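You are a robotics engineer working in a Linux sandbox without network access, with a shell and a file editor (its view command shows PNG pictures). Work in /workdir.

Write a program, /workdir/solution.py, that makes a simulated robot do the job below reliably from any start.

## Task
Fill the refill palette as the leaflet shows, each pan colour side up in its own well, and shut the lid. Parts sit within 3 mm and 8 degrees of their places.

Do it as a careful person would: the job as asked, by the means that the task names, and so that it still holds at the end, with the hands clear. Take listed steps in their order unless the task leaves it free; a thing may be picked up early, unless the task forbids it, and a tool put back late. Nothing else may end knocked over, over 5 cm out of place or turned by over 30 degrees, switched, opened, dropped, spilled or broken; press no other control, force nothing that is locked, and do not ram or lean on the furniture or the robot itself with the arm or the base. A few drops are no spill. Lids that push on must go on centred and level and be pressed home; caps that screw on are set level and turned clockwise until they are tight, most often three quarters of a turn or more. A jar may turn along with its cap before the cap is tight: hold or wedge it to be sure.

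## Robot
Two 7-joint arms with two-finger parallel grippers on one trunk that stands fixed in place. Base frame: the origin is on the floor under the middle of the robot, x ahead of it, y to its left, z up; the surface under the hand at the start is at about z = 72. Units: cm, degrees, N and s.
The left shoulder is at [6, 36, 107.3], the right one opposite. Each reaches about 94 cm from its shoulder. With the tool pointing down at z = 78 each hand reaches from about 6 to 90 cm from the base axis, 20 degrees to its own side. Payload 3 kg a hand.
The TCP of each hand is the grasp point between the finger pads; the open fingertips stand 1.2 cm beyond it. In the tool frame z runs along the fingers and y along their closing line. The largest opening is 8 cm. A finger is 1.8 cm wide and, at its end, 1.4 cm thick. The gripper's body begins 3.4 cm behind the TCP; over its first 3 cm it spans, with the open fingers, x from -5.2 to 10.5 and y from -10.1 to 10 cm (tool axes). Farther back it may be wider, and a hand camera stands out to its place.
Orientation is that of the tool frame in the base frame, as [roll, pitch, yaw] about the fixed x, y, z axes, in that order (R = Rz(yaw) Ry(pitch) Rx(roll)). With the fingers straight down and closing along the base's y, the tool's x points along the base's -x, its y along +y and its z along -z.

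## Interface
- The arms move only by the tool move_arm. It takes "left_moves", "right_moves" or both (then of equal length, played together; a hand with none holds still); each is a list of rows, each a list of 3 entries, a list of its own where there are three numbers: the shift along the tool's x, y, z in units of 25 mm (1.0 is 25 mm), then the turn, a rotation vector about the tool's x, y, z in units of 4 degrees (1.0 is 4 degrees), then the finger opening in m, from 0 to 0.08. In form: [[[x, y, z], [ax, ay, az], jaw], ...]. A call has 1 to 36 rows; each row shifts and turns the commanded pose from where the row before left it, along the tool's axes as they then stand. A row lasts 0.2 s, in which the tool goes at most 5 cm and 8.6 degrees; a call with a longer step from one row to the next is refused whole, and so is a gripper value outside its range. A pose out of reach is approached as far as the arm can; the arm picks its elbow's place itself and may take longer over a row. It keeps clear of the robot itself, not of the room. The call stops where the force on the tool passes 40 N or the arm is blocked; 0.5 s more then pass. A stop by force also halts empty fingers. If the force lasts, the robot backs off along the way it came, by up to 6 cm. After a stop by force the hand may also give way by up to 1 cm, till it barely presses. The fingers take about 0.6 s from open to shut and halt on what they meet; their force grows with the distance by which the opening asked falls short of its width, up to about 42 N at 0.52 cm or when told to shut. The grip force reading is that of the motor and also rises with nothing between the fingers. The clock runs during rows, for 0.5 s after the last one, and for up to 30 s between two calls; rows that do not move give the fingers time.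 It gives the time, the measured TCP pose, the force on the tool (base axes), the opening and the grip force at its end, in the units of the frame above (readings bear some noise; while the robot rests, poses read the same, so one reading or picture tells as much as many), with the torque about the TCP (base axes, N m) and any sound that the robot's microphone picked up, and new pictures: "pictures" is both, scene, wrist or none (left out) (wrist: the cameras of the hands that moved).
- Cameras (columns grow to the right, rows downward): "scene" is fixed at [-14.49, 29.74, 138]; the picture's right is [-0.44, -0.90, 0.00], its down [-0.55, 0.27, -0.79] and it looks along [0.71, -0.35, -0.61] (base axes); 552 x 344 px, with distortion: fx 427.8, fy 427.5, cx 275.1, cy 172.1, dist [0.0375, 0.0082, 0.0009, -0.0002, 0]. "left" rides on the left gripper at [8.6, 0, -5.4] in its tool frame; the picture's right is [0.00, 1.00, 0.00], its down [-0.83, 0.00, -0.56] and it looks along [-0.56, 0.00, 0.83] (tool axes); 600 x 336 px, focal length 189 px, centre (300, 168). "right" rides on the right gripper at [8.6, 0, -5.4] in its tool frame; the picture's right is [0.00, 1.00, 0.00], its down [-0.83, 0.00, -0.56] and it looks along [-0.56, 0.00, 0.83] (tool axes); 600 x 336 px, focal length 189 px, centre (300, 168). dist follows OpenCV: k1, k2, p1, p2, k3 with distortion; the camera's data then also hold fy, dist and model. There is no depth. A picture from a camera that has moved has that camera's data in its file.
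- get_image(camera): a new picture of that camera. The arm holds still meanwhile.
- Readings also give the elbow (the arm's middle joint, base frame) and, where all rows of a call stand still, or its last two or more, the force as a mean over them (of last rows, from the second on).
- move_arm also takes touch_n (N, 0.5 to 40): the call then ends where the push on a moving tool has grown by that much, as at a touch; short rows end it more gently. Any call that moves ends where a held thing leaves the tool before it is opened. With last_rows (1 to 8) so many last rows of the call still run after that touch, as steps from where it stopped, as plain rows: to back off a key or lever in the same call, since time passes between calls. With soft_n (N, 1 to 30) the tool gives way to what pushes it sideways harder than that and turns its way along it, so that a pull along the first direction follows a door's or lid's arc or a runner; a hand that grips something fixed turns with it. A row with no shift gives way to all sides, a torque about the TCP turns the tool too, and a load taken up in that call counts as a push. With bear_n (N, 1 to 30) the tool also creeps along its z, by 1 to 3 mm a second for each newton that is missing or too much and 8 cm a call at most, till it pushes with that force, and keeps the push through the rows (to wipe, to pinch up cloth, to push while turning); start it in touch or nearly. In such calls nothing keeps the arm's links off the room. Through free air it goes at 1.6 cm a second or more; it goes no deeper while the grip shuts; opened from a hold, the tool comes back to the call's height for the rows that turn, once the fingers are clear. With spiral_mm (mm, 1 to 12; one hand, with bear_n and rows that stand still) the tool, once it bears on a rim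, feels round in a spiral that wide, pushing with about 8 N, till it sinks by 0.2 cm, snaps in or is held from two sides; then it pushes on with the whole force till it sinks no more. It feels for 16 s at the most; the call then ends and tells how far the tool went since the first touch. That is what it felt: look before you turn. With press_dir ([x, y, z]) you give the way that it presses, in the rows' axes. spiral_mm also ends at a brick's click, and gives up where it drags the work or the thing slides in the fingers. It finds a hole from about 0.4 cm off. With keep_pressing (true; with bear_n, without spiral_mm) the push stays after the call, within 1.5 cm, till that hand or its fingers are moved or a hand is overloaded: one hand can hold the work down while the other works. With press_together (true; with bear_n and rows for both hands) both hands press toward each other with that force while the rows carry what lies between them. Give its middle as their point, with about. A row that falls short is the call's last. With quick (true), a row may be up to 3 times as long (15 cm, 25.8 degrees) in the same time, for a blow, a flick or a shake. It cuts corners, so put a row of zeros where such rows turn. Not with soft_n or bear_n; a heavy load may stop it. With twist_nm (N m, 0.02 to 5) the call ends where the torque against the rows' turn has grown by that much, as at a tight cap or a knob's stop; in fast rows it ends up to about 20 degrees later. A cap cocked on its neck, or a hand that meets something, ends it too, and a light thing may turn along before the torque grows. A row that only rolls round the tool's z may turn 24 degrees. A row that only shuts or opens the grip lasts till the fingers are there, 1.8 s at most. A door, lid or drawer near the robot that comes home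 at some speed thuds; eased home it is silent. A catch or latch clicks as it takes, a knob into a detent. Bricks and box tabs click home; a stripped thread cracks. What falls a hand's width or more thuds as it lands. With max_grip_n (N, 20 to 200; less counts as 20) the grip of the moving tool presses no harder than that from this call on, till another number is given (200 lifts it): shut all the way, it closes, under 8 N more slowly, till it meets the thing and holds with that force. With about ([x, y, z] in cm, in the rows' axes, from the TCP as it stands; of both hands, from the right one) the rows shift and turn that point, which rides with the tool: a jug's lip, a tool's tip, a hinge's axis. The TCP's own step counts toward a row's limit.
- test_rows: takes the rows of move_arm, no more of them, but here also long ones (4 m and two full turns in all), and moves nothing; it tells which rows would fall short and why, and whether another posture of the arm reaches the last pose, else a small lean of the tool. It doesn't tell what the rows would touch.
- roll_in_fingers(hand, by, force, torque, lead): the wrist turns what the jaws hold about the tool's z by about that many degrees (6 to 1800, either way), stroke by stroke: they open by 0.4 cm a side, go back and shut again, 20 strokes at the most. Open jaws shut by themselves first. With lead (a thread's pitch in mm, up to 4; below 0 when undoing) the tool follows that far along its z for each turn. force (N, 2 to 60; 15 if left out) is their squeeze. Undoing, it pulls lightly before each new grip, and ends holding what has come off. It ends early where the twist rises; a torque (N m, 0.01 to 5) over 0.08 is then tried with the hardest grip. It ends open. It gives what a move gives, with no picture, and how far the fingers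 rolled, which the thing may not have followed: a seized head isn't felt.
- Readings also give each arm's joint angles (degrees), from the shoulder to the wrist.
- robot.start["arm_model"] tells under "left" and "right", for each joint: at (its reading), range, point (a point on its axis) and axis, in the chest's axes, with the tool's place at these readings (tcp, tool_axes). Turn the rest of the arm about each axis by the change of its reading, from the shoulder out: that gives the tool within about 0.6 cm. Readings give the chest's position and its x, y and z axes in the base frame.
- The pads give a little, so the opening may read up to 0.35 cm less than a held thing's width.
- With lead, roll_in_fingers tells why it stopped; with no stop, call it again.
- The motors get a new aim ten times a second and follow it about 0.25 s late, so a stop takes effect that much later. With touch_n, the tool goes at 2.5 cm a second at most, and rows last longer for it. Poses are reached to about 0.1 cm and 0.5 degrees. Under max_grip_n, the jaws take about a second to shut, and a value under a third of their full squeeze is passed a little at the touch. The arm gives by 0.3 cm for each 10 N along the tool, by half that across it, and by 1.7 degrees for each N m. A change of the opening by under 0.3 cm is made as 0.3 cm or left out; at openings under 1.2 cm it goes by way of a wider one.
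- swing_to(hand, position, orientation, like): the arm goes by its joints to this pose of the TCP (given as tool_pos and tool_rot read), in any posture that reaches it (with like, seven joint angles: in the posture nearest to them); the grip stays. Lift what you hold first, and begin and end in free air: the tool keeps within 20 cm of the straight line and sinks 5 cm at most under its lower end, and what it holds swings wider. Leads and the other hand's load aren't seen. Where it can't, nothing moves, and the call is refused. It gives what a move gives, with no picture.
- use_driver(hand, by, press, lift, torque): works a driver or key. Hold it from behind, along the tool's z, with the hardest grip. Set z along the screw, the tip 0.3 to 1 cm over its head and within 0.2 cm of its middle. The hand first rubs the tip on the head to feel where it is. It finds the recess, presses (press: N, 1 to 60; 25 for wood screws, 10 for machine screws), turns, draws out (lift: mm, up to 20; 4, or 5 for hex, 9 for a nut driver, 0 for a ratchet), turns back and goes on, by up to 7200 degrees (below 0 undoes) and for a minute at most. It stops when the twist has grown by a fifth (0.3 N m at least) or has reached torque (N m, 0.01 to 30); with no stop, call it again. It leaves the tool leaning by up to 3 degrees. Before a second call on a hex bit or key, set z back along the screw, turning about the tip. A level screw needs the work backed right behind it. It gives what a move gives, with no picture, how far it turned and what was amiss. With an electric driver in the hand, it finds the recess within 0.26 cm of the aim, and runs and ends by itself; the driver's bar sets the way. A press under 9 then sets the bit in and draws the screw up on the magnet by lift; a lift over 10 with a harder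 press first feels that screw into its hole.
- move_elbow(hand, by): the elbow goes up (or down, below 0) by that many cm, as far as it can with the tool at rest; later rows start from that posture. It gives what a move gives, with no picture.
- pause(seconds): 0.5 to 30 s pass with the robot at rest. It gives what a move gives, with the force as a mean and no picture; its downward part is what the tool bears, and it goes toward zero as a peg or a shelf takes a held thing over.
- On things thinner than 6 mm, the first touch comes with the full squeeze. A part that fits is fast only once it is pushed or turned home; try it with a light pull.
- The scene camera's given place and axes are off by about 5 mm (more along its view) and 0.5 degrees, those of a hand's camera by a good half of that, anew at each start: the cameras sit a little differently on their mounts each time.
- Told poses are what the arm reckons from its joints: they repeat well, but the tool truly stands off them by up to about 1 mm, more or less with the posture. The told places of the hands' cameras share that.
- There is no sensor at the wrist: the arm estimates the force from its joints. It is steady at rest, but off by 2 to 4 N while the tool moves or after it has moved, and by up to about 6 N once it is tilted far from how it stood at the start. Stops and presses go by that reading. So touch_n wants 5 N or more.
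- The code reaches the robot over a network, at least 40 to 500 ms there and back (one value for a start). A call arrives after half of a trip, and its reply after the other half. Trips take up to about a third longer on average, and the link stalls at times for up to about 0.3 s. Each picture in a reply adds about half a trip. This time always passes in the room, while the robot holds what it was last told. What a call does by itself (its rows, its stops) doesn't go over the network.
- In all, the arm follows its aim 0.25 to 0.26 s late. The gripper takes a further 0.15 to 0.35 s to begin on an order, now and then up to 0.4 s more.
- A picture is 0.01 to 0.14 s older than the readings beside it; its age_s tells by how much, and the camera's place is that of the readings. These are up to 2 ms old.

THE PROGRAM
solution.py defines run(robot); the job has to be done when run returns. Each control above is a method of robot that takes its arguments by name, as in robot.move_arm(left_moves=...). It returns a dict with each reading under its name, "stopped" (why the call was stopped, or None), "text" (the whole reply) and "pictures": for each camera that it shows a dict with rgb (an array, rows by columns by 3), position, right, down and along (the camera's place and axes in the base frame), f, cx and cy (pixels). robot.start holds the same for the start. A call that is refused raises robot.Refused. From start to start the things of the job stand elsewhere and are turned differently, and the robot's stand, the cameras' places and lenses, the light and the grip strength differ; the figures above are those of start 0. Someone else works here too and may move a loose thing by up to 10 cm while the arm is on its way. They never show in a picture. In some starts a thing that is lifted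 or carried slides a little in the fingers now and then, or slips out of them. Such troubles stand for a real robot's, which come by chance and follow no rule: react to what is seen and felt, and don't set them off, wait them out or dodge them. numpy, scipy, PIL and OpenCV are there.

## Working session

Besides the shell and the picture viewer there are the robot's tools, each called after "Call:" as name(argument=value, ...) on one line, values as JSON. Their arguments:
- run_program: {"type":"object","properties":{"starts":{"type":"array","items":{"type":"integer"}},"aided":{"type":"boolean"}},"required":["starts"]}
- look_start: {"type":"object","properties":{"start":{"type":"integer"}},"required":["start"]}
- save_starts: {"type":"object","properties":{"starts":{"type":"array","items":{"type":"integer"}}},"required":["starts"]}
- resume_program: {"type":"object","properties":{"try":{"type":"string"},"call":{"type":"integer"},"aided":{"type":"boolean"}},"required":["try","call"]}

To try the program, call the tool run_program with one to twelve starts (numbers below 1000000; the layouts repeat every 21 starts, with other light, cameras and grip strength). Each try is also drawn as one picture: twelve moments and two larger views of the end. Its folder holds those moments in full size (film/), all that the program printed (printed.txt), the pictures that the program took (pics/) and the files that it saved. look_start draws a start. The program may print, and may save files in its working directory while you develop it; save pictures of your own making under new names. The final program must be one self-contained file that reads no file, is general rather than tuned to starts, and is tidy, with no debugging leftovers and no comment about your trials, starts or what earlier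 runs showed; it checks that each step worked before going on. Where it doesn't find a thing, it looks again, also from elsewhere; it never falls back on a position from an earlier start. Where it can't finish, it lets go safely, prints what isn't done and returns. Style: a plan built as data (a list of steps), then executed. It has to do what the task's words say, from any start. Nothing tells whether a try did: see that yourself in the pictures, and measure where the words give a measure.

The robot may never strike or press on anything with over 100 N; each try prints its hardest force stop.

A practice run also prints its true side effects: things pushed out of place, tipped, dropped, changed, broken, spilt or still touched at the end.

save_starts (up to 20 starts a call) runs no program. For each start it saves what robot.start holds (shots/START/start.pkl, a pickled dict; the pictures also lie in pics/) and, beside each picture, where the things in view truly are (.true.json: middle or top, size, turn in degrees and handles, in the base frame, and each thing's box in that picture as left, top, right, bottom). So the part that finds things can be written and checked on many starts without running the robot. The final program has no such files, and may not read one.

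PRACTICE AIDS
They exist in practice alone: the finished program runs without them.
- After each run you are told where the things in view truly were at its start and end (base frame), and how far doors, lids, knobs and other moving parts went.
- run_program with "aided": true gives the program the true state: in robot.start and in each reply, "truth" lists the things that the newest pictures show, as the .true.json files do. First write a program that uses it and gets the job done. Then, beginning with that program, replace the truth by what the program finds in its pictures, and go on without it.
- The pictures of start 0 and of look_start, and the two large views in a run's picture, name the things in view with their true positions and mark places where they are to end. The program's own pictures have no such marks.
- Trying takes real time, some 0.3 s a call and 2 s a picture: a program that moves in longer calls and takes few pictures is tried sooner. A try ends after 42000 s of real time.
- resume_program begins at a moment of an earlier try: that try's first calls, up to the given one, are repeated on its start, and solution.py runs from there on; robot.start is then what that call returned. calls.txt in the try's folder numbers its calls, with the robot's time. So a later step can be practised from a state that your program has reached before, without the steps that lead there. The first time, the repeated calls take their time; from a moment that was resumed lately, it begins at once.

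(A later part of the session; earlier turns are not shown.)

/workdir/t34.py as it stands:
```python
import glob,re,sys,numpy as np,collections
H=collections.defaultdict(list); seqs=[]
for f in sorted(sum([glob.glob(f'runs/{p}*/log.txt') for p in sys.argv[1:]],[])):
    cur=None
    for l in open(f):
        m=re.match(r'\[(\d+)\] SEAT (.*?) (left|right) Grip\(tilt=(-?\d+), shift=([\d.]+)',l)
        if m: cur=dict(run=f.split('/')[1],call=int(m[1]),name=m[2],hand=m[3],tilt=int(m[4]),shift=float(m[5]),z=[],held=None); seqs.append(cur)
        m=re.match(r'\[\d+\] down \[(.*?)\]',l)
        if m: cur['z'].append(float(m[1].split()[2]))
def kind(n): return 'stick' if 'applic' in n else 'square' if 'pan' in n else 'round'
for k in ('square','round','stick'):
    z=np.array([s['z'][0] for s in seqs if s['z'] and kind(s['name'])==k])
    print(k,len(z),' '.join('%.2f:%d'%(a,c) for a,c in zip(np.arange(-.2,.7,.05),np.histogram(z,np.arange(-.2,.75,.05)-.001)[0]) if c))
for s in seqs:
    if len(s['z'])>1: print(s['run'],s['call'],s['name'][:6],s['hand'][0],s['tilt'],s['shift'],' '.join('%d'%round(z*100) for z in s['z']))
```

Call:
run_program(starts=[44,46,47,48,50,52,53,54,55,56,59,61])

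```text
start 44: the program ran to its end; ended at 1035 s after 625 calls; force stops 0; side effects: none; picture: runs/031_start44/film.png
truly, at the start (base frame, cm): refill palette middle [50.0, -7.8, 72.6], turned 180.0 degrees; white eyeshadow pan middle [58.6, 5.9, 72.5], turned 171.0 degrees; yellow eyeshadow pan middle [77.7, -10.4, 72.5], turned 108.0 degrees; orange eyeshadow pan middle [62.0, -21.0, 72.5], turned -104.0 degrees; red eyeshadow pan middle [73.4, 9.8, 72.5], turned 49.0 degrees; pink eyeshadow pan middle [73.3, -18.4, 72.5], turned 132.0 degrees; brown eyeshadow pan middle [44.0, 11.2, 72.5], turned 176.0 degrees; green eyeshadow pan middle [78.5, 3.8, 72.5], turned 122.0 degrees; teal eyeshadow pan middle [66.1, 6.4, 72.5], turned 131.0 degrees; blue eyeshadow pan middle [53.7, 8.2, 72.5], turned -72.0 degrees; purple eyeshadow pan middle [66.5, 12.8, 72.5], turned 57.0 degrees; grey eyeshadow pan middle [84.7, 2.8, 72.5], turned -41.0 degrees; black eyeshadow pan middle [82.9, -28.1, 72.5], turned 175.0 degrees; highlighter pan middle [30.3, 5.5, 72.5], turned -87.0 degrees; rose blush pan middle [29.1, 13.6, 72.5], turned -3.0 degrees; peach blush pan middle [25.4, -5.2, 72.5], turned -163.0 degrees
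truly, at the end (base frame, cm): refill palette middle [50.4, -7.7, 72.6], turned 180.0 degrees; white eyeshadow pan middle [60.6, -12.9, 73.2], turned 90.0 degrees; yellow eyeshadow pan middle [56.5, -12.9, 73.2], turned 90.0 degrees; orange eyeshadow pan middle [52.4, -12.9, 73.2], turned -90.0 degrees; red eyeshadow pan middle [48.4, -12.9, 73.2], turned 90.0 degrees; pink eyeshadow pan middle [44.3, -12.9, 73.2], turned 90.0 degrees; brown eyeshadow pan middle [40.1, -12.9, 73.2], turned -90.0 degrees; green eyeshadow pan middle [60.6, -8.9, 73.2], turned 90.0 degrees; teal eyeshadow pan middle [56.6, -8.9, 73.2], turned 90.0 degrees; blue eyeshadow pan middle [52.5, -9.0, 73.2], turned -90.0 degrees; purple eyeshadow pan middle [48.4, -8.9, 73.2], turned 90.0 degrees; grey eyeshadow pan middle [44.2, -8.9, 73.2], turned 0.0 degrees; black eyeshadow pan middle [40.1, -8.9, 73.2], turned 180.0 degrees; highlighter pan middle [59.1, -4.7, 73.1], turned -87.0 degrees; rose blush pan middle [53.3, -4.8, 73.1], turned -3.0 degrees; peach blush pan middle [47.5, -4.7, 73.1], turned -163.0 degrees
The palette is filled and its lid is shut.
625 calls; slips 0 troubles 0 []

start 46: the program ran to its end; ended at 1157 s after 552 calls; force stops 0; side effects: none; picture: runs/031_start46/film.png
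truly, at the start (base frame, cm): refill palette middle [47.2, -12.6, 72.6], turned -85.0 degrees; white eyeshadow pan middle [65.8, 9.1, 72.5], turned 166.0 degrees; yellow eyeshadow pan middle [62.4, -10.3, 72.5], turned -140.0 degrees; orange eyeshadow pan middle [79.6, -22.8, 72.5], turned -79.0 degrees; red eyeshadow pan middle [75.7, -7.4, 72.5], turned -84.0 degrees; pink eyeshadow pan middle [61.8, -23.7, 72.5], turned -179.0 degrees; brown eyeshadow pan middle [78.7, 15.1, 72.5], turned 25.0 degrees; green eyeshadow pan middle [65.3, -2.0, 72.5], turned 102.0 degrees; teal eyeshadow pan middle [77.6, 7.7, 72.5], turned 43.0 degrees; blue eyeshadow pan middle [60.8, 8.3, 72.5], turned -84.0 degrees; purple eyeshadow pan middle [61.5, 2.9, 72.5], turned 104.0 degrees; grey eyeshadow pan middle [61.2, 14.5, 72.5], turned 93.0 degrees; black eyeshadow pan middle [85.2, 12.3, 72.5], turned -38.0 degrees; highlighter pan middle [47.0, 6.8, 72.5], turned 160.0 degrees; rose blush pan middle [40.0, 6.1, 72.5], turned 92.0 degrees; peach blush pan middle [32.6, -22.4, 72.5], turned 123.0 degrees
truly, at the end (base frame, cm): refill palette middle [47.1, -12.1, 72.6], turned -85.0 degrees; white eyeshadow pan middle [51.5, -1.5, 73.2], turned 5.0 degrees; yellow eyeshadow pan middle [51.8, -5.6, 73.2], turned -175.0 degrees; orange eyeshadow pan middle [52.1, -9.7, 73.2], turned -85.0 degrees; red eyeshadow pan middle [52.4, -13.7, 73.2], turned -175.0 degrees; pink eyeshadow pan middle [52.7, -17.8, 73.2], turned 5.0 degrees; brown eyeshadow pan middle [53.1, -21.9, 73.2], turned 5.0 degrees; green eyeshadow pan middle [47.5, -1.7, 73.2], turned 95.0 degrees; teal eyeshadow pan middle [47.9, -5.9, 73.2], turned 5.0 degrees; blue eyeshadow pan middle [48.1, -9.9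, 73.2], turned 5.0 degrees; purple eyeshadow pan middle [48.4, -14.0, 73.2], turned 95.0 degrees; grey eyeshadow pan middle [48.7, -18.1, 73.2], turned 95.0 degrees; black eyeshadow pan middle [49.1, -22.3, 73.2], turned 5.0 degrees; highlighter pan middle [43.4, -3.7, 73.1], turned 165.0 degrees; rose blush pan middle [43.9, -9.5, 73.1], turned 97.0 degrees; peach blush pan middle [44.4, -15.3, 73.1], turned 126.0 degrees
The palette is filled and its lid is shut.
552 calls; slips 0 troubles 2 []

start 47: the program ran to its end; ended at 1496 s after 762 calls; force stops 0; side effects: none; picture: runs/031_start47/film.png
truly, at the start (base frame, cm): refill palette middle [55.9, -7.8, 72.6], turned -170.0 degrees; white eyeshadow pan middle [76.4, -10.3, 72.5], turned -155.0 degrees; yellow eyeshadow pan middle [71.5, 5.8, 72.5], turned -11.0 degrees; orange eyeshadow pan middle [63.2, 8.9, 72.5], turned -120.0 degrees; red eyeshadow pan middle [80.8, -3.5, 72.5], turned 54.0 degrees; pink eyeshadow pan middle [85.2, 3.0, 72.5], turned 104.0 degrees; brown eyeshadow pan middle [88.5, 8.0, 72.5], turned -16.0 degrees; green eyeshadow pan middle [82.4, -17.1, 72.5], turned -173.0 degrees; teal eyeshadow pan middle [48.5, -22.3, 72.5], turned 166.0 degrees; blue eyeshadow pan middle [50.7, 6.2, 72.5], turned -5.0 degrees; purple eyeshadow pan middle [51.2, 14.7, 72.5], turned 160.0 degrees; grey eyeshadow pan middle [58.1, 12.4, 72.5], turned 8.0 degrees; black eyeshadow pan middle [68.6, -22.5, 72.5], turned 159.0 degrees; highlighter pan middle [31.5, -9.3, 72.5], turned -39.0 degrees; rose blush pan middle [37.7, -4.9, 72.5], turned -4.0 degrees; peach blush pan middle [44.8, 10.2, 72.5], turned 65.0 degrees
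truly, at the end (base frame, cm): refill palette middle [56.7, -7.4, 72.6], turned -170.0 degrees; white eyeshadow pan middle [67.7, -10.8, 73.2], turned -80.0 degrees; yellow eyeshadow pan middle [63.7, -11.5, 73.2], turned 10.0 degrees; orange eyeshadow pan middle [59.6, -12.2, 73.2], turned -170.0 degrees; red eyeshadow pan middle [55.6, -12.9, 73.2], turned 10.0 degrees; pink eyeshadow pan middle [51.5, -13.5, 73.2], turned 100.0 degrees; brown eyeshadow pan middle [47.5, -14.2, 73.2], turned 10.0 degrees; green eyeshadow pan middle [67.1, -6.8, 73.2], turned -170.0 degrees; teal eyeshadow pan middle [63.0, -7.5, 73.2], turned 99.0 degrees; blue eyeshadow pan middle [58.9, -8.2, 73.2], turned 10.0 degrees; purple eyeshadow pan middle [55.0, -8.9, 73.2], turned -170.0 degrees; grey eyeshadow pan middle [50.9, -9.6, 73.2], turned 10.0 degrees; black eyeshadow pan middle [46.8, -10.3, 73.2], turned -170.0 degrees; highlighter pan middle [64.8, -3.0, 73.1], turned -14.0 degrees; rose blush pan middle [59.1, -3.9, 73.1], turned -40.0 degrees; peach blush pan middle [53.4, -4.9, 73.1], turned 60.0 degrees
The palette is filled and its lid is shut.
762 calls; slips 0 troubles 0 []

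start 48: the program ran to its end; ended at 1104 s after 587 calls; force stops 0; side effects: none; picture: runs/031_start48/film.png
truly, at the start (base frame, cm): refill palette middle [50.6, -10.9, 72.6], turned 33.0 degrees; white eyeshadow pan middle [71.4, -7.6, 72.5], turned -20.0 degrees; yellow eyeshadow pan middle [81.1, -9.7, 72.5], turned -161.0 degrees; orange eyeshadow pan middle [49.8, 16.1, 72.5], turned -139.0 degrees; red eyeshadow pan middle [70.7, 2.8, 72.5], turned -52.0 degrees; pink eyeshadow pan middle [69.3, -21.5, 72.5], turned 130.0 degrees; brown eyeshadow pan middle [43.0, 10.3, 72.5], turned -24.0 degrees; green eyeshadow pan middle [50.6, 7.3, 72.5], turned 137.0 degrees; teal eyeshadow pan middle [83.1, -2.5, 72.5], turned 23.0 degrees; blue eyeshadow pan middle [78.2, 9.5, 72.5], turned -170.0 degrees; purple eyeshadow pan middle [57.6, 9.6, 72.5], turned -134.0 degrees; grey eyeshadow pan middle [73.0, 15.1, 72.5], turned 120.0 degrees; black eyeshadow pan middle [66.6, 7.9, 72.5], turned 66.0 degrees; highlighter pan middle [28.9, -16.4, 72.5], turned -134.0 degrees; rose blush pan middle [36.2, 8.4, 72.5], turned -104.0 degrees; peach blush pan middle [28.3, 6.3, 72.5], turned 88.0 degrees
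truly, at the end (base frame, cm): refill palette middle [49.8, -11.4, 72.6], turned 34.0 degrees; white eyeshadow pan middle [38.4, -12.8, 73.2], turned -56.0 degrees; yellow eyeshadow pan middle [41.8, -10.5, 73.2], turned -56.0 degrees; orange eyeshadow pan middle [45.2, -8.2, 73.2], turned 124.0 degrees; red eyeshadow pan middle [48.5, -5.9, 73.2], turned -56.0 degrees; pink eyeshadow pan middle [51.9, -3.6, 73.2], turned -56.0 degrees; brown eyeshadow pan middle [55.4, -1.3, 73.2], turned 124.0 degrees; green eyeshadow pan middle [40.6, -16.2, 73.2], turned 124.0 degrees; teal eyeshadow pan middle [44.0, -13.8, 73.2], turned -56.0 degrees; blue eyeshadow pan middle [47.4, -11.5, 73.2], turned 124.0 degrees; purple eyeshadow pan middle [50.7, -9.2, 73.2], turned 124.0 degrees; grey eyeshadow pan middle [54.2, -7.0, 73.2], turned 34.0 degrees; black eyeshadow pan middle [57.6, -4.6, 73.2], turned 34.0 degrees; highlighter pan middle [44.3, -18.7, 73.1], turned -116.0 degrees; rose blush pan middle [49.1, -15.5, 73.1], turned -115.0 degrees; peach blush pan middle [53.9, -12.2, 73.1], turned 62.0 degrees
The palette is filled and its lid is shut.
587 calls; slips 0 troubles 0 []

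start 50: the program ran to its end; ended at 1438 s after 692 calls; force stops 0; side effects: none; picture: runs/031_start50/film.png
truly, at the start (base frame, cm): refill palette middle [57.9, -6.0, 72.6], turned 180.0 degrees; white eyeshadow pan middle [86.0, -8.7, 72.5], turned -8.0 degrees; yellow eyeshadow pan middle [77.5, 1.0, 72.5], turned -57.0 degrees; orange eyeshadow pan middle [78.6, 16.5, 72.5], turned -120.0 degrees; red eyeshadow pan middle [50.3, 7.4, 72.5], turned -158.0 degrees; pink eyeshadow pan middle [76.6, -13.7, 72.5], turned 21.0 degrees; brown eyeshadow pan middle [72.6, -20.5, 72.5], turned 82.0 degrees; green eyeshadow pan middle [59.4, -22.8, 72.5], turned -128.0 degrees; teal eyeshadow pan middle [85.8, -1.0, 72.5], turned -170.0 degrees; blue eyeshadow pan middle [83.9, -21.7, 72.5], turned 16.0 degrees; purple eyeshadow pan middle [84.3, 11.9, 72.5], turned -88.0 degrees; grey eyeshadow pan middle [86.7, 4.3, 72.5], turned -58.0 degrees; black eyeshadow pan middle [72.8, 4.8, 72.5], turned 98.0 degrees; highlighter pan middle [34.5, -20.4, 72.5], turned 87.0 degrees; rose blush pan middle [66.9, 10.1, 72.5], turned 33.0 degrees; peach blush pan middle [58.6, 9.3, 72.5], turned 80.0 degrees
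truly, at the end (base frame, cm): refill palette middle [58.7, -6.4, 72.6], turned -180.0 degrees; white eyeshadow pan middle [68.9, -11.6, 73.2], turned 0.0 degrees; yellow eyeshadow pan middle [64.8, -11.6, 73.2], turned -90.0 degrees; orange eyeshadow pan middle [60.7, -11.6, 73.2], turned -90.0 degrees; red eyeshadow pan middle [56.6, -11.6, 73.2], turned -90.0 degrees; pink eyeshadow pan middle [52.5, -11.6, 73.2], turned 90.0 degrees; brown eyeshadow pan middle [48.4, -11.6, 73.2], turned 90.0 degrees; green eyeshadow pan middle [68.9, -7.6, 73.2], turned -90.0 degrees; teal eyeshadow pan middle [64.8, -7.6, 73.2], turned -180.0 degrees; blue eyeshadow pan middle [60.8, -7.7, 73.2], turned 0.0 degrees; purple eyeshadow pan middle [56.6, -7.7, 73.2], turned 0.0 degrees; grey eyeshadow pan middle [52.6, -7.6, 73.2], turned 0.0 degrees; black eyeshadow pan middle [48.4, -7.6, 73.2], turned 90.0 degrees; highlighter pan middle [67.3, -3.4, 73.1], turned 117.0 degrees; rose blush pan middle [61.5, -3.4, 73.1], turned 33.0 degrees; peach blush pan middle [55.8, -3.4, 73.1], turned 80.0 degrees
The palette is filled and its lid is shut.
692 calls; slips 0 troubles 1 []

start 52: the program ran to its end; ended at 1607 s after 852 calls; force stops 0; side effects: none; picture: runs/031_start52/film.png
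truly, at the start (base frame, cm): refill palette middle [53.1, -10.8, 72.6], turned 81.0 degrees; white eyeshadow pan middle [84.5, -0.4, 72.5], turned -3.0 degrees; yellow eyeshadow pan middle [77.5, 0.7, 72.5], turned -55.0 degrees; orange eyeshadow pan middle [52.7, 10.6, 72.5], turned 67.0 degrees; red eyeshadow pan middle [82.2, -13.0, 72.5], turned 79.0 degrees; pink eyeshadow pan middle [86.9, -22.7, 72.5], turned -44.0 degrees; brown eyeshadow pan middle [67.2, -14.6, 72.5], turned 123.0 degrees; green eyeshadow pan middle [68.3, -3.0, 72.5], turned -157.0 degrees; teal eyeshadow pan middle [86.9, 4.5, 72.5], turned -71.0 degrees; blue eyeshadow pan middle [75.0, -10.4, 72.5], turned 111.0 degrees; purple eyeshadow pan middle [82.1, 13.9, 72.5], turned -144.0 degrees; grey eyeshadow pan middle [61.6, 12.1, 72.5], turned -13.0 degrees; black eyeshadow pan middle [78.8, -22.6, 72.5], turned 95.0 degrees; highlighter pan middle [37.4, -4.7, 72.5], turned 76.0 degrees; rose blush pan middle [30.1, 3.5, 72.5], turned -73.0 degrees; peach blush pan middle [30.2, -7.4, 72.5], turned 13.0 degrees
truly, at the end (base frame, cm): refill palette middle [53.0, -11.2, 72.6], turned 81.0 degrees; white eyeshadow pan middle [46.2, -20.5, 73.2], turned 81.0 degrees; yellow eyeshadow pan middle [46.9, -16.5, 73.2], turned 80.0 degrees; orange eyeshadow pan middle [47.5, -12.4, 73.2], turned 81.0 degrees; red eyeshadow pan middle [48.2, -8.4, 73.2], turned 171.0 degrees; pink eyeshadow pan middle [48.8, -4.3, 73.2], turned -9.0 degrees; brown eyeshadow pan middle [49.5, -0.3, 73.2], turned 171.0 degrees; green eyeshadow pan middle [50.1, -21.2, 73.2], turned 171.0 degrees; teal eyeshadow pan middle [50.8, -17.1, 73.2], turned -9.0 degrees; blue eyeshadow pan middle [51.4,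 -13.1, 73.2], turned 81.0 degrees; purple eyeshadow pan middle [52.1, -9.0, 73.2], turned 81.0 degrees; grey eyeshadow pan middle [52.8, -5.0, 73.2], turned -9.0 degrees; black eyeshadow pan middle [53.4, -0.9, 73.1], turned 81.0 degrees; highlighter pan middle [54.5, -20.3, 73.1], turned 83.0 degrees; rose blush pan middle [55.4, -14.5, 73.1], turned -71.0 degrees; peach blush pan middle [56.3, -8.8, 73.1], turned 3.0 degrees
The palette is filled and its lid is shut.
852 calls; slips 2 troubles 5 []

start 53: the program ran to its end; ended at 1401 s after 758 calls; force stops 0; side effects: none; picture: runs/031_start53/film.png
truly, at the start (base frame, cm): refill palette middle [50.5, 1.2, 72.6], turned -180.0 degrees; white eyeshadow pan middle [73.2, -5.0, 72.5], turned -26.0 degrees; yellow eyeshadow pan middle [81.2, 20.4, 72.5], turned -13.0 degrees; orange eyeshadow pan middle [71.3, 19.3, 72.5], turned -27.0 degrees; red eyeshadow pan middle [79.7, -9.8, 72.5], turned 156.0 degrees; pink eyeshadow pan middle [80.5, -1.5, 72.5], turned -23.0 degrees; brown eyeshadow pan middle [87.2, 10.9, 72.5], turned 141.0 degrees; green eyeshadow pan middle [71.2, 9.1, 72.5], turned -137.0 degrees; teal eyeshadow pan middle [76.5, -16.6, 72.5], turned 89.0 degrees; blue eyeshadow pan middle [55.1, -11.4, 72.5], turned 159.0 degrees; purple eyeshadow pan middle [68.5, -9.8, 72.5], turned 86.0 degrees; grey eyeshadow pan middle [56.0, 13.7, 72.5], turned -15.0 degrees; black eyeshadow pan middle [56.5, -16.5, 72.5], turned 137.0 degrees; highlighter pan middle [35.2, 12.4, 72.5], turned -9.0 degrees; rose blush pan middle [32.5, 19.3, 72.5], turned -83.0 degrees; peach blush pan middle [26.2, -0.1, 72.5], turned -170.0 degrees
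truly, at the end (base frame, cm): refill palette middle [51.0, 1.5, 72.6], turned -179.0 degrees; white eyeshadow pan middle [61.3, -3.6, 73.2], turned -89.0 degrees; yellow eyeshadow pan middle [57.2, -3.6, 73.2], turned 1.0 degrees; orange eyeshadow pan middle [53.1, -3.7, 73.2], turned 1.0 degrees; red eyeshadow pan middle [49.0, -3.7, 73.2], turned -179.0 degrees; pink eyeshadow pan middle [44.9, -3.8, 73.2], turned 1.0 degrees; brown eyeshadow pan middle [40.8, -3.8, 73.2], turned 91.0 degrees; green eyeshadow pan middle [61.2, 0.4, 73.2], turned -179.0 degrees; teal eyeshadow pan middle [57.1, 0.3, 73.2], turned -179.0 degrees; blue eyeshadow pan middle [53.0, 0.3, 73.2], turned -179.0 degrees; purple eyeshadow pan middle [49.0, 0.3, 73.2], turned 91.0 degrees; grey eyeshadow pan middle [44.9, 0.2, 73.2], turned 1.0 degrees; black eyeshadow pan middle [40.7, 0.2, 73.2], turned -179.0 degrees; highlighter pan middle [59.6, 4.6, 73.1], turned -8.0 degrees; rose blush pan middle [53.8, 4.5, 73.1], turned 23.0 degrees; peach blush pan middle [48.0, 4.4, 73.1], turned -170.0 degrees
The palette is filled and its lid is shut.
758 calls; slips 0 troubles 2 []

start 54: the program ran to its end; ended at 868 s after 484 calls; force stops 0; side effects: none; picture: runs/031_start54/film.png
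truly, at the start (base frame, cm): refill palette middle [49.6, -2.8, 72.6], turned -170.0 degrees; white eyeshadow pan middle [60.6, 20.9, 72.5], turned -146.0 degrees; yellow eyeshadow pan middle [65.0, 13.0, 72.5], turned 86.0 degrees; orange eyeshadow pan middle [77.7, -3.7, 72.5], turned 33.0 degrees; red eyeshadow pan middle [54.0, 14.1, 72.5], turned -92.0 degrees; pink eyeshadow pan middle [57.0, -18.0, 72.5], turned 73.0 degrees; brown eyeshadow pan middle [79.2, 6.4, 72.5], turned -40.0 degrees; green eyeshadow pan middle [87.9, 7.6, 72.5], turned -66.0 degrees; teal eyeshadow pan middle [72.8, 19.5, 72.5], turned 116.0 degrees; blue eyeshadow pan middle [69.9, 3.8, 72.5], turned 26.0 degrees; purple eyeshadow pan middle [66.5, -17.4, 72.5], turned -37.0 degrees; grey eyeshadow pan middle [74.5, 12.8, 72.5], turned 150.0 degrees; black eyeshadow pan middle [76.5, 1.4, 72.5], turned -92.0 degrees; highlighter pan middle [24.5, 4.5, 72.5], turned -104.0 degrees; rose blush pan middle [27.4, -3.1, 72.5], turned 46.0 degrees; peach blush pan middle [45.7, 11.1, 72.5], turned 172.0 degrees
truly, at the end (base frame, cm): refill palette middle [50.0, -2.8, 72.6], turned -170.0 degrees; white eyeshadow pan middle [61.0, -6.2, 73.2], turned -170.0 degrees; yellow eyeshadow pan middle [57.0, -6.9, 73.2], turned 100.0 degrees; orange eyeshadow pan middle [52.9, -7.6, 73.2], turned 10.0 degrees; red eyeshadow pan middle [48.9, -8.3, 73.2], turned -80.0 degrees; pink eyeshadow pan middle [44.9, -9.0, 73.2], turned 100.0 degrees; brown eyeshadow pan middle [40.8, -9.7, 73.2], turned -80.0 degrees; green eyeshadow pan middle [60.4, -2.3, 73.2], turned 10.0 degrees; teal eyeshadow pan middle [56.3, -2.9, 73.2], turned 100.0 degrees; blue eyeshadow pan middle [52.3, -3.7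, 73.2], turned 10.0 degrees; purple eyeshadow pan middle [48.2, -4.4, 73.2], turned -80.0 degrees; grey eyeshadow pan middle [44.1, -5.0, 73.2], turned -170.0 degrees; black eyeshadow pan middle [40.1, -5.7, 73.2], turned -80.0 degrees; highlighter pan middle [58.1, 1.6, 73.1], turned -139.0 degrees; rose blush pan middle [52.3, 0.6, 73.1], turned 41.0 degrees; peach blush pan middle [46.6, -0.4, 73.1], turned 166.0 degrees
The palette is filled and its lid is shut.
484 calls; slips 0 troubles 1 []

start 55: the program ran to its end; ended at 1167 s after 597 calls; force stops 0; side effects: none; picture: runs/031_start55/film.png
truly, at the start (base frame, cm): refill palette middle [51.6, -6.6, 72.6], turned -178.0 degrees; white eyeshadow pan middle [50.1, 5.4, 72.5], turned 148.0 degrees; yellow eyeshadow pan middle [48.0, -21.6, 72.5], turned 106.0 degrees; orange eyeshadow pan middle [73.6, 3.5, 72.5], turned 85.0 degrees; red eyeshadow pan middle [76.0, -11.8, 72.5], turned 154.0 degrees; pink eyeshadow pan middle [63.2, 6.9, 72.5], turned -152.0 degrees; brown eyeshadow pan middle [81.8, -7.2, 72.5], turned -34.0 degrees; green eyeshadow pan middle [68.4, -2.4, 72.5], turned -112.0 degrees; teal eyeshadow pan middle [74.7, 13.1, 72.5], turned -131.0 degrees; blue eyeshadow pan middle [65.4, -17.9, 72.5], turned -172.0 degrees; purple eyeshadow pan middle [82.0, 10.3, 72.5], turned -145.0 degrees; grey eyeshadow pan middle [47.2, 10.4, 72.5], turned 109.0 degrees; black eyeshadow pan middle [70.2, -15.6, 72.5], turned 83.0 degrees; highlighter pan middle [32.8, -25.4, 72.5], turned -48.0 degrees; rose blush pan middle [40.0, 10.4, 72.5], turned 20.0 degrees; peach blush pan middle [31.1, -9.2, 72.5], turned -91.0 degrees
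truly, at the end (base frame, cm): refill palette middle [52.3, -6.4, 72.6], turned -178.0 degrees; white eyeshadow pan middle [62.7, -11.2, 73.2], turned -178.0 degrees; yellow eyeshadow pan middle [58.6, -11.4, 73.2], turned 92.0 degrees; orange eyeshadow pan middle [54.5, -11.5, 73.2], turned 92.0 degrees; red eyeshadow pan middle [50.4, -11.6, 73.2], turned 92.0 degrees; pink eyeshadow pan middle [46.4, -11.8, 73.2], turned -88.0 degrees; brown eyeshadow pan middle [42.2, -11.9, 73.2], turned 2.0 degrees; green eyeshadow pan middle [62.6, -7.2, 73.2], turned -178.0 degrees; teal eyeshadow pan middle [58.5, -7.4, 73.2], turned -88.0 degrees; blue eyeshadow pan middle [54.3, -7.5, 73.2], turned -178.0 degrees; purple eyeshadow pan middle [50.3, -7.7, 73.2], turned -178.0 degrees; grey eyeshadow pan middle [46.2, -7.8, 73.2], turned 92.0 degrees; black eyeshadow pan middle [42.1, -8.0, 73.2], turned 92.0 degrees; highlighter pan middle [60.9, -3.1, 73.1], turned -46.0 degrees; rose blush pan middle [55.0, -3.3, 73.1], turned 23.0 degrees; peach blush pan middle [49.3, -3.5, 73.1], turned -88.0 degrees
The palette is filled and its lid is shut.
597 calls; slips 0 troubles 0 []

start 56: the program ran to its end; ended at 1029 s after 573 calls; force stops 0; side effects: none; picture: runs/031_start56/film.png
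truly, at the start (base frame, cm): refill palette middle [62.9, 6.4, 72.6], turned -130.0 degrees; white eyeshadow pan middle [73.2, -6.6, 72.5], turned 170.0 degrees; yellow eyeshadow pan middle [72.2, 28.9, 72.5], turned 139.0 degrees; orange eyeshadow pan middle [62.1, -12.3, 72.5], turned 74.0 degrees; red eyeshadow pan middle [83.3, 33.5, 72.5], turned 180.0 degrees; pink eyeshadow pan middle [88.4, 16.3, 72.5], turned -115.0 degrees; brown eyeshadow pan middle [63.2, 29.2, 72.5], turned 31.0 degrees; green eyeshadow pan middle [67.7, 31.4, 72.5], turned -151.0 degrees; teal eyeshadow pan middle [87.1, 44.4, 72.5], turned -61.0 degrees; blue eyeshadow pan middle [77.2, -2.9, 72.5], turned 131.0 degrees; purple eyeshadow pan middle [54.5, 16.4, 72.5], turned 64.0 degrees; grey eyeshadow pan middle [82.7, 3.7, 72.5], turned 163.0 degrees; black eyeshadow pan middle [81.7, 22.6, 72.5], turned -47.0 degrees; highlighter pan middle [35.4, 4.4, 72.5], turned 83.0 degrees; rose blush pan middle [57.8, -21.2, 72.5], turned 38.0 degrees; peach blush pan middle [48.6, -10.8, 72.5], turned -90.0 degrees
truly, at the end (base frame, cm): refill palette middle [63.5, 6.9, 72.6], turned -131.0 degrees; white eyeshadow pan middle [74.1, 11.3, 73.2], turned 139.0 degrees; yellow eyeshadow pan middle [71.5, 8.2, 73.2], turned 139.0 degrees; orange eyeshadow pan middle [68.8, 5.1, 73.2], turned 49.0 degrees; red eyeshadow pan middle [66.1, 2.0, 73.2], turned 139.0 degrees; pink eyeshadow pan middle [63.4, -1.1, 73.2], turned -41.0 degrees; brown eyeshadow pan middle [60.7, -4.2, 73.2], turned -41.0 degrees; green eyeshadow pan middle [71.1, 13.9, 73.2], turned -131.0 degrees; teal eyeshadow pan middle [68.4, 10.8, 73.2], turned -131.0 degrees; blue eyeshadow pan middle [65.7, 7.7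, 73.2], turned 139.0 degrees; purple eyeshadow pan middle [63.1, 4.6, 73.2], turned 49.0 degrees; grey eyeshadow pan middle [60.4, 1.6, 73.2], turned 139.0 degrees; black eyeshadow pan middle [57.7, -1.6, 73.2], turned -41.0 degrees; highlighter pan middle [66.8, 15.5, 73.1], turned 87.0 degrees; rose blush pan middle [63.1, 11.1, 73.1], turned 72.0 degrees; peach blush pan middle [59.3, 6.6, 73.1], turned -86.0 degrees
The palette is filled and its lid is shut.
573 calls; slips 0 troubles 0 []

start 59: the program ran to its end; ended at 1178 s after 671 calls; force stops 0; side effects: none; picture: runs/031_start59/film.png
truly, at the start (base frame, cm): refill palette middle [48.7, -0.5, 72.6], turned -174.0 degrees; white eyeshadow pan middle [77.5, -17.9, 72.5], turned 163.0 degrees; yellow eyeshadow pan middle [67.6, -7.0, 72.5], turned -175.0 degrees; orange eyeshadow pan middle [83.0, -10.7, 72.5], turned 55.0 degrees; red eyeshadow pan middle [80.3, 11.6, 72.5], turned -48.0 degrees; pink eyeshadow pan middle [74.0, 14.7, 72.5], turned -130.0 degrees; brown eyeshadow pan middle [65.5, 8.7, 72.5], turned -24.0 degrees; green eyeshadow pan middle [52.2, 14.3, 72.5], turned 74.0 degrees; teal eyeshadow pan middle [90.1, 13.7, 72.5], turned -104.0 degrees; blue eyeshadow pan middle [46.0, 14.2, 72.5], turned 49.0 degrees; purple eyeshadow pan middle [66.6, 15.7, 72.5], turned 126.0 degrees; grey eyeshadow pan middle [61.6, -14.7, 72.5], turned -100.0 degrees; black eyeshadow pan middle [72.7, 1.3, 72.5], turned -160.0 degrees; highlighter pan middle [27.1, 8.3, 72.5], turned 169.0 degrees; rose blush pan middle [41.1, -16.4, 72.5], turned 7.0 degrees; peach blush pan middle [28.4, -4.4, 72.5], turned -132.0 degrees
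truly, at the end (base frame, cm): refill palette middle [49.3, -0.1, 72.6], turned -174.0 degrees; white eyeshadow pan middle [60.0, -4.2, 73.2], turned -174.0 degrees; yellow eyeshadow pan middle [55.9, -4.6, 73.2], turned -174.0 degrees; orange eyeshadow pan middle [51.9, -5.0, 73.2], turned 96.0 degrees; red eyeshadow pan middle [47.8, -5.5, 73.2], turned -84.0 degrees; pink eyeshadow pan middle [43.7, -5.9, 73.2], turned -174.0 degrees; brown eyeshadow pan middle [39.6, -6.3, 73.2], turned 6.0 degrees; green eyeshadow pan middle [59.6, -0.2, 73.2], turned 6.0 degrees; teal eyeshadow pan middle [55.5, -0.6, 73.2], turned -84.0 degrees; blue eyeshadow pan middle [51.5, -1.0, 73.2], turned 6.0 degrees; purple eyeshadow pan middle [47.4, -1.5, 73.2], turned 96.0 degrees; grey eyeshadow pan middle [43.3, -1.9, 73.2], turned 6.0 degrees; black eyeshadow pan middle [39.1, -2.3, 73.2], turned -174.0 degrees; highlighter pan middle [57.6, 3.7, 73.1], turned 176.0 degrees; rose blush pan middle [51.8, 3.1, 73.1], turned 14.0 degrees; peach blush pan middle [46.1, 2.6, 73.1], turned -126.0 degrees
The palette is filled and its lid is shut.
671 calls; slips 0 troubles 1 []

start 61: the program ran to its end; ended at 1404 s after 709 calls; force stops 1, the hardest at 40 N; side effects: none; picture: runs/031_start61/film.png
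truly, at the start (base frame, cm): refill palette middle [57.0, -0.9, 72.6], turned 77.0 degrees; white eyeshadow pan middle [72.6, -6.7, 72.5], turned -150.0 degrees; yellow eyeshadow pan middle [80.5, 1.4, 72.5], turned -67.0 degrees; orange eyeshadow pan middle [78.8, -14.1, 72.5], turned -97.0 degrees; red eyeshadow pan middle [79.6, -6.1, 72.5], turned -67.0 degrees; pink eyeshadow pan middle [56.1, -21.2, 72.5], turned 163.0 degrees; brown eyeshadow pan middle [79.1, 8.8, 72.5], turned -85.0 degrees; green eyeshadow pan middle [83.8, -13.8, 72.5], turned -164.0 degrees; teal eyeshadow pan middle [72.3, 3.6, 72.5], turned 134.0 degrees; blue eyeshadow pan middle [77.6, 13.7, 72.5], turned 89.0 degrees; purple eyeshadow pan middle [68.3, -21.9, 72.5], turned 15.0 degrees; grey eyeshadow pan middle [79.3, -19.8, 72.5], turned -117.0 degrees; black eyeshadow pan middle [72.6, 14.9, 72.5], turned -37.0 degrees; highlighter pan middle [42.3, -8.8, 72.5], turned 10.0 degrees; rose blush pan middle [34.6, -5.6, 72.5], turned -151.0 degrees; peach blush pan middle [31.7, -14.8, 72.5], turned -145.0 degrees
truly, at the end (base frame, cm): refill palette middle [56.8, -1.8, 72.6], turned 78.0 degrees; white eyeshadow pan middle [49.6, -10.7, 73.2], turned -102.0 degrees; yellow eyeshadow pan middle [50.4, -6.7, 73.2], turned -102.0 degrees; orange eyeshadow pan middle [51.3, -2.7, 73.2], turned -102.0 degrees; red eyeshadow pan middle [52.2, 1.3, 73.2], turned 78.0 degrees; pink eyeshadow pan middle [53.1, 5.3, 73.2], turned 168.0 degrees; brown eyeshadow pan middle [53.9, 9.3, 73.2], turned 168.0 degrees; green eyeshadow pan middle [53.4, -11.6, 73.2], turned -12.0 degrees; teal eyeshadow pan middle [54.3, -7.6, 73.2], turned 168.0 degrees; blue eyeshadow pan middle [55.2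, -3.6, 73.2], turned 78.0 degrees; purple eyeshadow pan middle [56.1, 0.4, 73.2], turned 78.0 degrees; grey eyeshadow pan middle [57.0, 4.5, 73.2], turned -102.0 degrees; black eyeshadow pan middle [57.9, 8.5, 73.2], turned -102.0 degrees; highlighter pan middle [58.0, -11.0, 73.1], turned -17.0 degrees; rose blush pan middle [59.2, -5.3, 73.1], turned -180.0 degrees; peach blush pan middle [60.4, 0.4, 73.1], turned -143.0 degrees
The palette is filled and its lid is shut.
709 calls; slips 0 troubles 1 ['stops so far: 1, the hardest at 40 N']
```

```bash
cd /workdir && ./ev 031; python t34.py 031; ls runs/031_start52 runs/031_start52/film
```

```text
== 031_start44 feel:26 real 832.28 cpu 89.19
== 031_start46 feel:19 real 965.84 cpu 135.37
[147] TROUBLE yellow pan it was not where it had been
[389] TROUBLE first applicator it was not where it had been
== 031_start47 feel:31 real 1105.28 cpu 117.98
== 031_start48 feel:24 real 916.39 cpu 120.68
== 031_start50 feel:24 real 1107.65 cpu 145.68
[189] TROUBLE brown pan no hand can get at the brown pan
== 031_start52 feel:35 real 1235.40 cpu 179.08
[138] SLIP red pan [ 51.67 -8.53 76.63 334.9 -7.9 ] stopped in row 8 (right hand): the held thing left the tool 252.70
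[571] TROUBLE second applicator the fingers did not get it squarely
[590] TROUBLE second applicator the fingers did not get it squarely
[603] TROUBLE second applicator the left hand finds no way
[784] SLIP bronzer [ 43.68 11.24 76.54 136.8 -3.7 ] stopped in row 21 (left hand): the held thing left the tool 1468.00
== 031_start53 feel:35 real 1121.62 cpu 124.63
[255] TROUBLE teal pan it was not where it had been
[642] TROUBLE second applicator it does not get nearer to its well
== 031_start54 feel:18 real 712.16 cpu 68.87
[168] TROUBLE pink pan it was not where it had been
== 031_start55 feel:21 real 876.02 cpu 96.13
== 031_start56 feel:19 real 839.96 cpu 99.82
== 031_start59 feel:27 real 969.49 cpu 124.98
[63] TROUBLE white pan it was not where it had been
== 031_start61 feel:40 real 1044.74 cpu 103.40
[135] play right 7 [ 51.95 -1.93 74.44 346.91 -4.2 ] err [-0.07 -0.02 0.12 -0.28 0.1 ] 2.52 [1.3, -0.9, 1.3] stopped in row 7 (right hand): LIMIT at 4
[675] TROUBLE see every part in its well the fingers did not get it squarely
square 144 -0.15:1 -0.10:5 -0.05:57 -0.00:56 0.05:5 0.10:1 0.20:1 0.25:1 0.30:13 0.35:4
round 48 -0.05:10 -0.00:22 0.05:1 0.10:1 0.15:7 0.20:6 0.40:1
stick 41 -0.05:1 -0.00:8 0.05:10 0.10:6 0.15:3 0.20:2 0.25:1 0.30:5 0.35:3 0.40:2
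031_start44 356 black  r 12 0.0 38 39 33 0
031_start44 485 highli l 0 0.0 18 1
031_start44 511 rose b r 0 0.0 18 3
031_start44 546 peach  r 12 0.0 23 26 -1
031_start46 477 peach  l 0 0.0 20 6
031_start47 42 white  r -4 0.4 14 31 -4
031_start47 164 pink p l -8 0.4 33 -2
031_start47 395 first  l -4 0.4 37 16
031_start47 445 first  l 0 0.0 30 14
031_start47 525 second l 0 0.0 30 17
031_start47 635 second l 0 0.0 23 28 11
031_start48 269 blue p l 0 0.0 32 51 -1
031_start48 449 highli l 0 0.0 19 6
031_start48 511 bronze l 12 0.0 18 24 -2
031_start50 341 green  r 12 0.0 32 41 0
031_start50 492 black  l 0 0.0 33 4
031_start50 572 highli l 0 0.0 41 36 39 4
031_start52 74 yellow r -8 0.4 32 48 -1
031_start52 277 teal p l 0 0.0 32 40 -3
031_start52 313 blue p r 0 0.0 32 44 1
031_start52 463 first  r 0 0.0 33 3
031_start52 507 first  r 0 0.0 44 3
031_start52 666 second l 12 0.0 37 37 3
031_start52 699 highli l 0 0.0 21 5
031_start52 727 rose b l 0 0.0 24 5
031_start52 792 bronze l 0 0.0 16 22 -3
031_start53 43 white  l -8 0.4 35 28 49 41 35 -4
031_start53 267 teal p r 12 0.0 30 -4
031_start53 452 second l 0 0.0 33 16
031_start53 493 second l -4 0.4 30 15
031_start53 534 second l -4 0.4 25 15
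031_start53 573 second l 0 0.0 37 30 -1
031_start53 665 rose b l -8 0.4 13 22 -2
031_start55 146 yellow l -8 0.4 39 -5
031_start55 356 grey p l 0 0.0 28 34 -6
031_start56 459 highli l 0 0.0 20 0
031_start59 115 yellow l -8 0.4 31 -2
031_start59 364 grey p l 0 0.0 32 37 -2
031_start59 408 black  l 0 0.0 33 3
031_start59 469 first  l 0 0.0 23 29 11
031_start59 566 highli r 0 0.0 20 -1
031_start61 73 yellow r -8 0.4 32 36 28 31 1
031_start61 168 brown  l -8 0.4 21 29 -13
031_start61 213 green  r -8 0.4 32 40 -3
031_start61 272 blue p l 0 0.0 35 44 37 35 56 51 42 48 46 4
031_start61 487 second l 0 0.0 44 7
031_start61 571 rose b l 0 0.0 17 26 -1
031_start61 622 bronze l -8 0.4 19 3
runs/031_start52:
calls.txt
film
film.png
log.txt
pics
printed.txt
rec.pkl
solution.py
states.pkl

runs/031_start52/film:
00_0s.png
01_51s.png
02_116s.png
03_165s.png
04_257s.png
05_369s.png
06_569s.png
07_790s.png
08_975s.png
09_1170s.png
10_1442s.png
11_1607s.png
```

View /workdir/runs/031_start52/film.png

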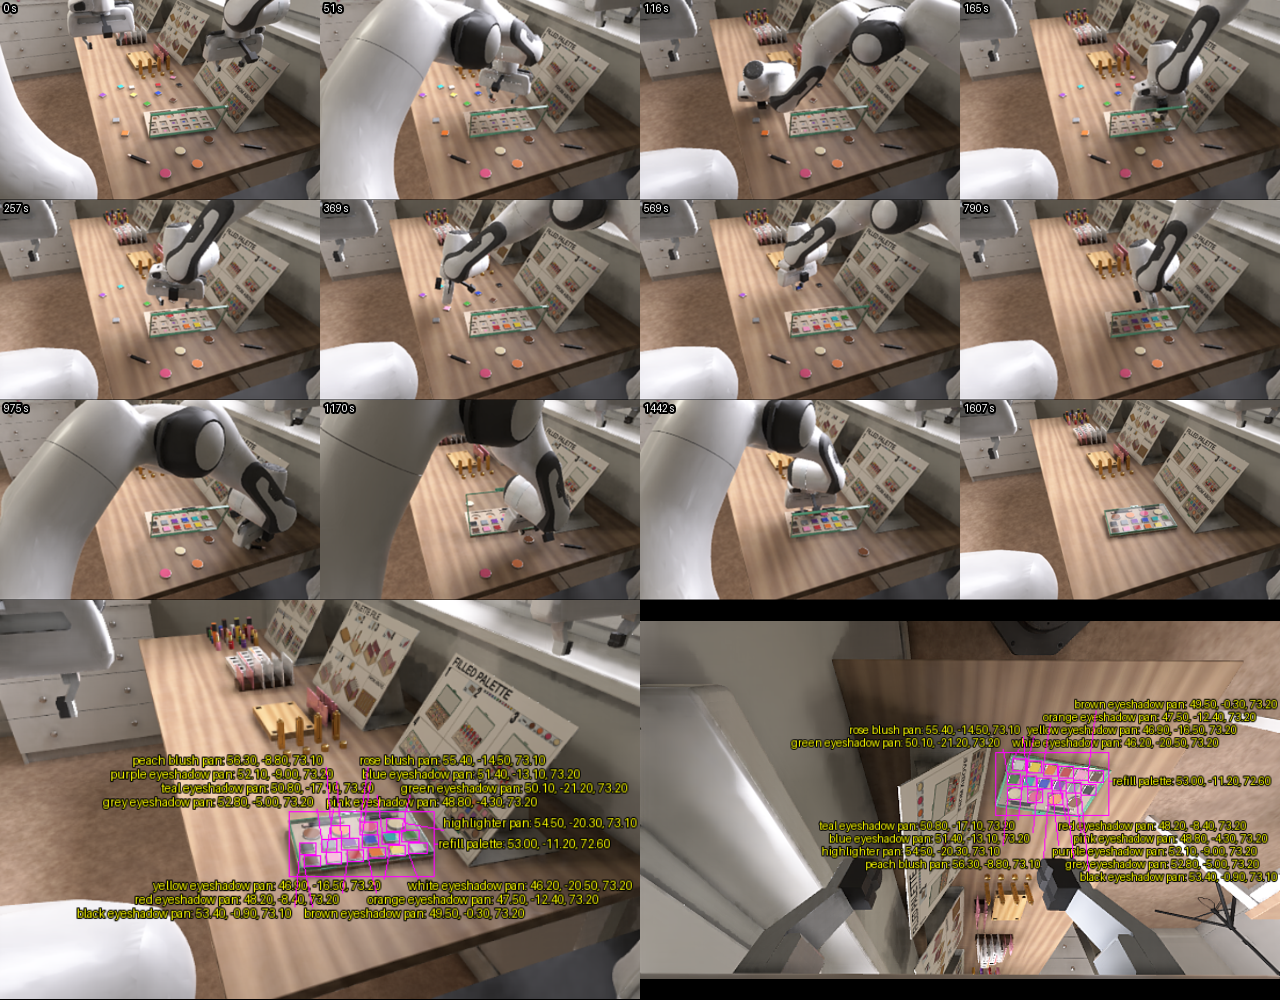

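```bash
cd /workdir && W=170 ./lg 031_start53 452 665 "SEAT|STAGE|down|held|sits|seated\?|FOUND|TROUBLE|put|jaws"
```

```text
[452] seated? first applicator [0.3 -0.02 0.03] 0.05 0.60 3 True
[452] FOUND first applicator [56.66 7.7 73.55 180.63] 72.65 False
[452] SEAT second applicator left G0,0 [31.3 1.85 73.68 95. 0.] [45.06 7.57 74.33 180.63 0.] 11.43
[453] jaws 2.00 1.99 0.10 None [55.32 7.74 83.44 0.3 0.]
[458] jaws 0.00 0.91 18.30 None [31.16 1.73 73.7 92.4 0.1]
[458] held [-0.04 0.02 0.8 0.17] [-0.02 0.04 0.02 -0.17 0.1] None
[461] held now [0.07 -0.02 0.8 -0.47] [0.12 -0.02 0. -0.47]
[466] down [-0.04 -0.02 0.33 0.24 -0.] (0, 0) 0.11
[472] down [0.03 0.01 0.16 -0.06 -0.1] (0.13, 0) 0.11
[473] jaws 1.70 1.71 0.00 None [44.81 7.6 74.56 180.6 -0.1]
[476] jaws 8.00 8.01 0.10 None [46.35 7.64 83.51 180.1 0.]
[481] FOUND second applicator [44.67 7.71 73.52 -0.24] 73.57 False
[481] STAGE second applicator left G10,0 0 [44.67 7.71 74.4 179.76 10.] [46. 16. 73.79 179.76 10.] 28.70
[482] jaws 2.00 1.99 0.20 None [43.78 7.61 83.49 0.2 0.]
[487] jaws 0.00 0.91 22.80 None [44.65 7.68 74.62 179.92 10.2]
[487] held [-0.22 0.04 1.08 -180.16] [-0.02 -0.03 0.22 0.16 0.2] stopped in row 4 (left hand): the force on the tool changed by as much as was asked; the commanded pose n
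[491] put [0.08 0. 0.08 0.07 0.] [46.11 16.01 72.77 179.83]
[492] jaws 2.01 1.99 0.10 None [46.1 16.01 74.05 179.83 10.1]
[493] SEAT second applicator left G-4,0.4 [46.51 16.01 73.74 -0.17 -4.] [45.45 7.6 74.39 0.6 -4.] 6.52
[499] jaws 0.00 0.91 17.80 None [46.65 15.85 73.76 2.71 -3.6]
[499] held [-0.33 -0.01 0.88 179.93] [-0.01 -0.01 0.02 0.07 0.4] None
[502] held now [-0.23 -0.01 0.88 0.53] [0.1 -0.01 -0.01 0.53]
[507] down [-0.05 -0.04 0.3 -0.06 -0.1] (0, 0) 0.17
[513] down [0.07 -0.1 0.15 -0.16 0.5] (0.13, 0) 0.17
[514] jaws 1.70 1.71 0.00 None [45.8 7.6 74.4 0.3 -3.8]
[517] jaws 8.00 8.01 0.00 None [43.76 7.59 83.48 -0.1 0.]
[522] seated? second applicator [-0.53 0.01 -0.12] 0.02 0.56 3 False
[522] FOUND second applicator [45.58 7.61 73.42 0.68] 73.52 False
[522] STAGE second applicator left G-8,0 0 [45.58 7.61 74.44 0.68 -8.] [48. 16. 73.91 0.68 -8.] 30.58
[523] jaws 2.00 1.99 0.00 None [46.38 7.64 83.54 180. 0.1]
[528] jaws 0.00 0.94 18.10 None [45.61 7.59 74.51 0.39 -8.1]
[528] held [0.13 -0.01 1.08 0.29] [0.03 -0.02 0.07 -0.29 -0.1] None
[532] put [-0.04 -0.05 -0.08 -0.38 -0.1] [47.93 15.95 72.74 0.3]
[533] jaws 2.04 2.03 0.00 None [47.98 15.96 73.92 0.3 -8.1]
[534] SEAT second applicator left G-4,0.4 [48.33 15.95 73.74 0.3 -4.] [45.44 7.61 74.39 0.57 -4.] 6.40
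[539] jaws 0.00 0.91 20.90 None [48.28 16.04 73.72 0.31 -4.2]
[539] held [-0.33 0.07 0.85 -0.08] [-0.01 0.07 -0.02 0.08 -0.2] None
[542] held now [-0.29 -0.02 0.84 -0.15] [0.04 -0.02 -0. -0.15]
[547] down [-0.05 0. 0.25 0.31 -0.1] (0, 0) 0.18
[553] down [-0. -0.06 0.15 0.37 0.] (0.13, 0) 0.18
[554] jaws 1.70 1.68 0.00 None [45.75 7.57 74.41 0.79 -3.7]
[557] jaws 8.00 8.01 0.00 None [43.77 7.66 83.46 -0.1 0.]
[562] seated? second applicator [-0.33 -0.06 -0.06] 0.08 0.53 3 False
[562] FOUND second applicator [45.23 7.65 73.53 1.59] 74.04 False
[562] STAGE second applicator left G10,0 0 [45.23 7.65 74.41 181.59 10.] [52. 18. 73.79 181.59 10.] 28.49
[563] jaws 2.00 1.99 0.00 None [46.35 7.63 83.5 180.2 -0.1]
[567] jaws 0.00 0.91 23.00 None [45.29 7.6 74.51 181.6 9.9]
[567] held [-0.11 0.05 0.98 -180.01] [0.06 -0.05 0.1 0.01 -0.1] None
[571] put [-0.01 0. 0.03 -0.01 -0.1] [51.93 18. 72.84 181.58]
[572] jaws 2.01 2.03 0.10 None [52.02 18. 74.02 181.58 9.9]
[573] SEAT second applicator left G0,0 [51.93 18. 73.68 1.58 0.] [45.06 7.62 74.33 0.56 0.] 5.75
[581] jaws 0.00 0.91 22.80 None [52.07 18.03 73.72 1.2 0.2]
[581] held [0.07 0.02 0.82 180.32] [-0.08 0.02 0.04 -0.32 0.2] None
[584] held now [0.06 0.02 0.82 0.48] [-0.01 0.02 0. 0.48]
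[586] down [0.03 0.01 0.37 -0.01 -0.2] (0, 0) 0.18
[592] down [0.11 0. 0.3 0.09 0.1] (0.13, 0) 0.18
[598] down [-0.03 0.01 -0.01 -0.01 -0.] (-0.13, 0) 0.18
[599] jaws 1.70 1.68 0.00 None [45.03 7.67 74.35 0.5 0.1]
[602] jaws 8.00 8.01 0.10 None [43.87 7.6 83.51 0. -0.2]
[607] seated? second applicator [0.11 -0.08 -0.09] 0.22 0.59 3 False
[607] FOUND second applicator [44.95 7.65 73.46 0.78] 73.79 False
[607] STAGE second applicator left G12,0 0 [44.95 7.65 74.41 180.78 12.] [46. 16. 73.84 180.78 12.] 29.68
[608] jaws 2.00 1.99 0.00 None [46.3 7.61 83.5 180.1 0.2]
[612] jaws 0.00 0.91 23.00 None [44.98 7.63 74.52 180.62 11.9]
[612] held [-0.18 0.02 1.04 -179.84] [0.03 -0.02 0.11 -0.16 -0.1] None
[616] put [0. -0.02 0.01 -0.16 0.] [45.96 15.98 72.79 180.62]
[617] jaws 2.01 1.99 0.00 None [45.99 15.95 74.06 180.62 12.]
[618] SEAT second applicator left G-4,0.4 [46.36 15.98 73.74 0.62 -4.] [45.47 7.57 74.39 0.73 -4.] 6.55
[625] jaws 0.00 0.91 17.50 None [46.57 16.04 73.7 0.3 -4.]
[625] held [-0.41 0.06 0.83 180.07] [0.07 0.06 -0.04 -0.07 0.] None
[628] held now [-0.37 -0.03 0.83 0.11] [0.04 -0.03 -0. 0.11]
[633] down [0.05 -0.01 0.19 -0.06 0.2] (0, 0) 0.12
[634] jaws 1.70 1.71 0.00 None [45.64 7.61 74.67 0.61 -3.9]
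[637] jaws 8.00 7.98 0.00 None [43.79 7.64 83.54 -0.2 -0.1]
[642] seated? second applicator [0.13 -0.06 -0.13] 0.06 0.54 3 True
[642] FOUND second applicator [45.05 7.6 73.55 180.71] 72.65 False
[642] TROUBLE set the second applicator into its well it does not get nearer to its well
[642] SEAT highlighter left G0,0 [35.35 12.5 73.78 90. 0.] [59.59 4.58 74.43 90.71 0.] 8.49
[643] jaws 4.70 4.76 0.00 None [46.24 7.6 83.42 180.1 -0.2]
[648] jaws 0.00 3.43 21.10 None [35.25 12.5 73.84 90.2 -0.2]
[648] held [0.02 -0.08 0.84 -90.2] [0.08 -0.02 0.06 0.2 -0.2] None
[651] held now [0.05 -0.01 0.84 0.] [0.03 -0.01 -0. 0.]
[654] down [-0.03 0.02 -0.02 0. 0.1] (0, 0) 0.12
[655] jaws 3.90 3.92 0.00 None [59.56 4.66 74.56 90.7 0.]
[657] sits highlighter (([0.05, -0.19, 0.]), 0.0)
[659] jaws 8.00 8.01 0.00 None [59.56 3.22 83.6 89.7 -0.1]
[665] seated? highlighter [0.05 -0.03 -0.08] -0.07 0.70 3 True
[665] FOUND highlighter [59.6 4.62 73.65 180.8] 72.65 False
[665] SEAT rose blush left G-8,0.4 [32.89 19.15 73.89 -15. -8.] [53.79 4.94 74.54 90.8 -8.] 12.68
```

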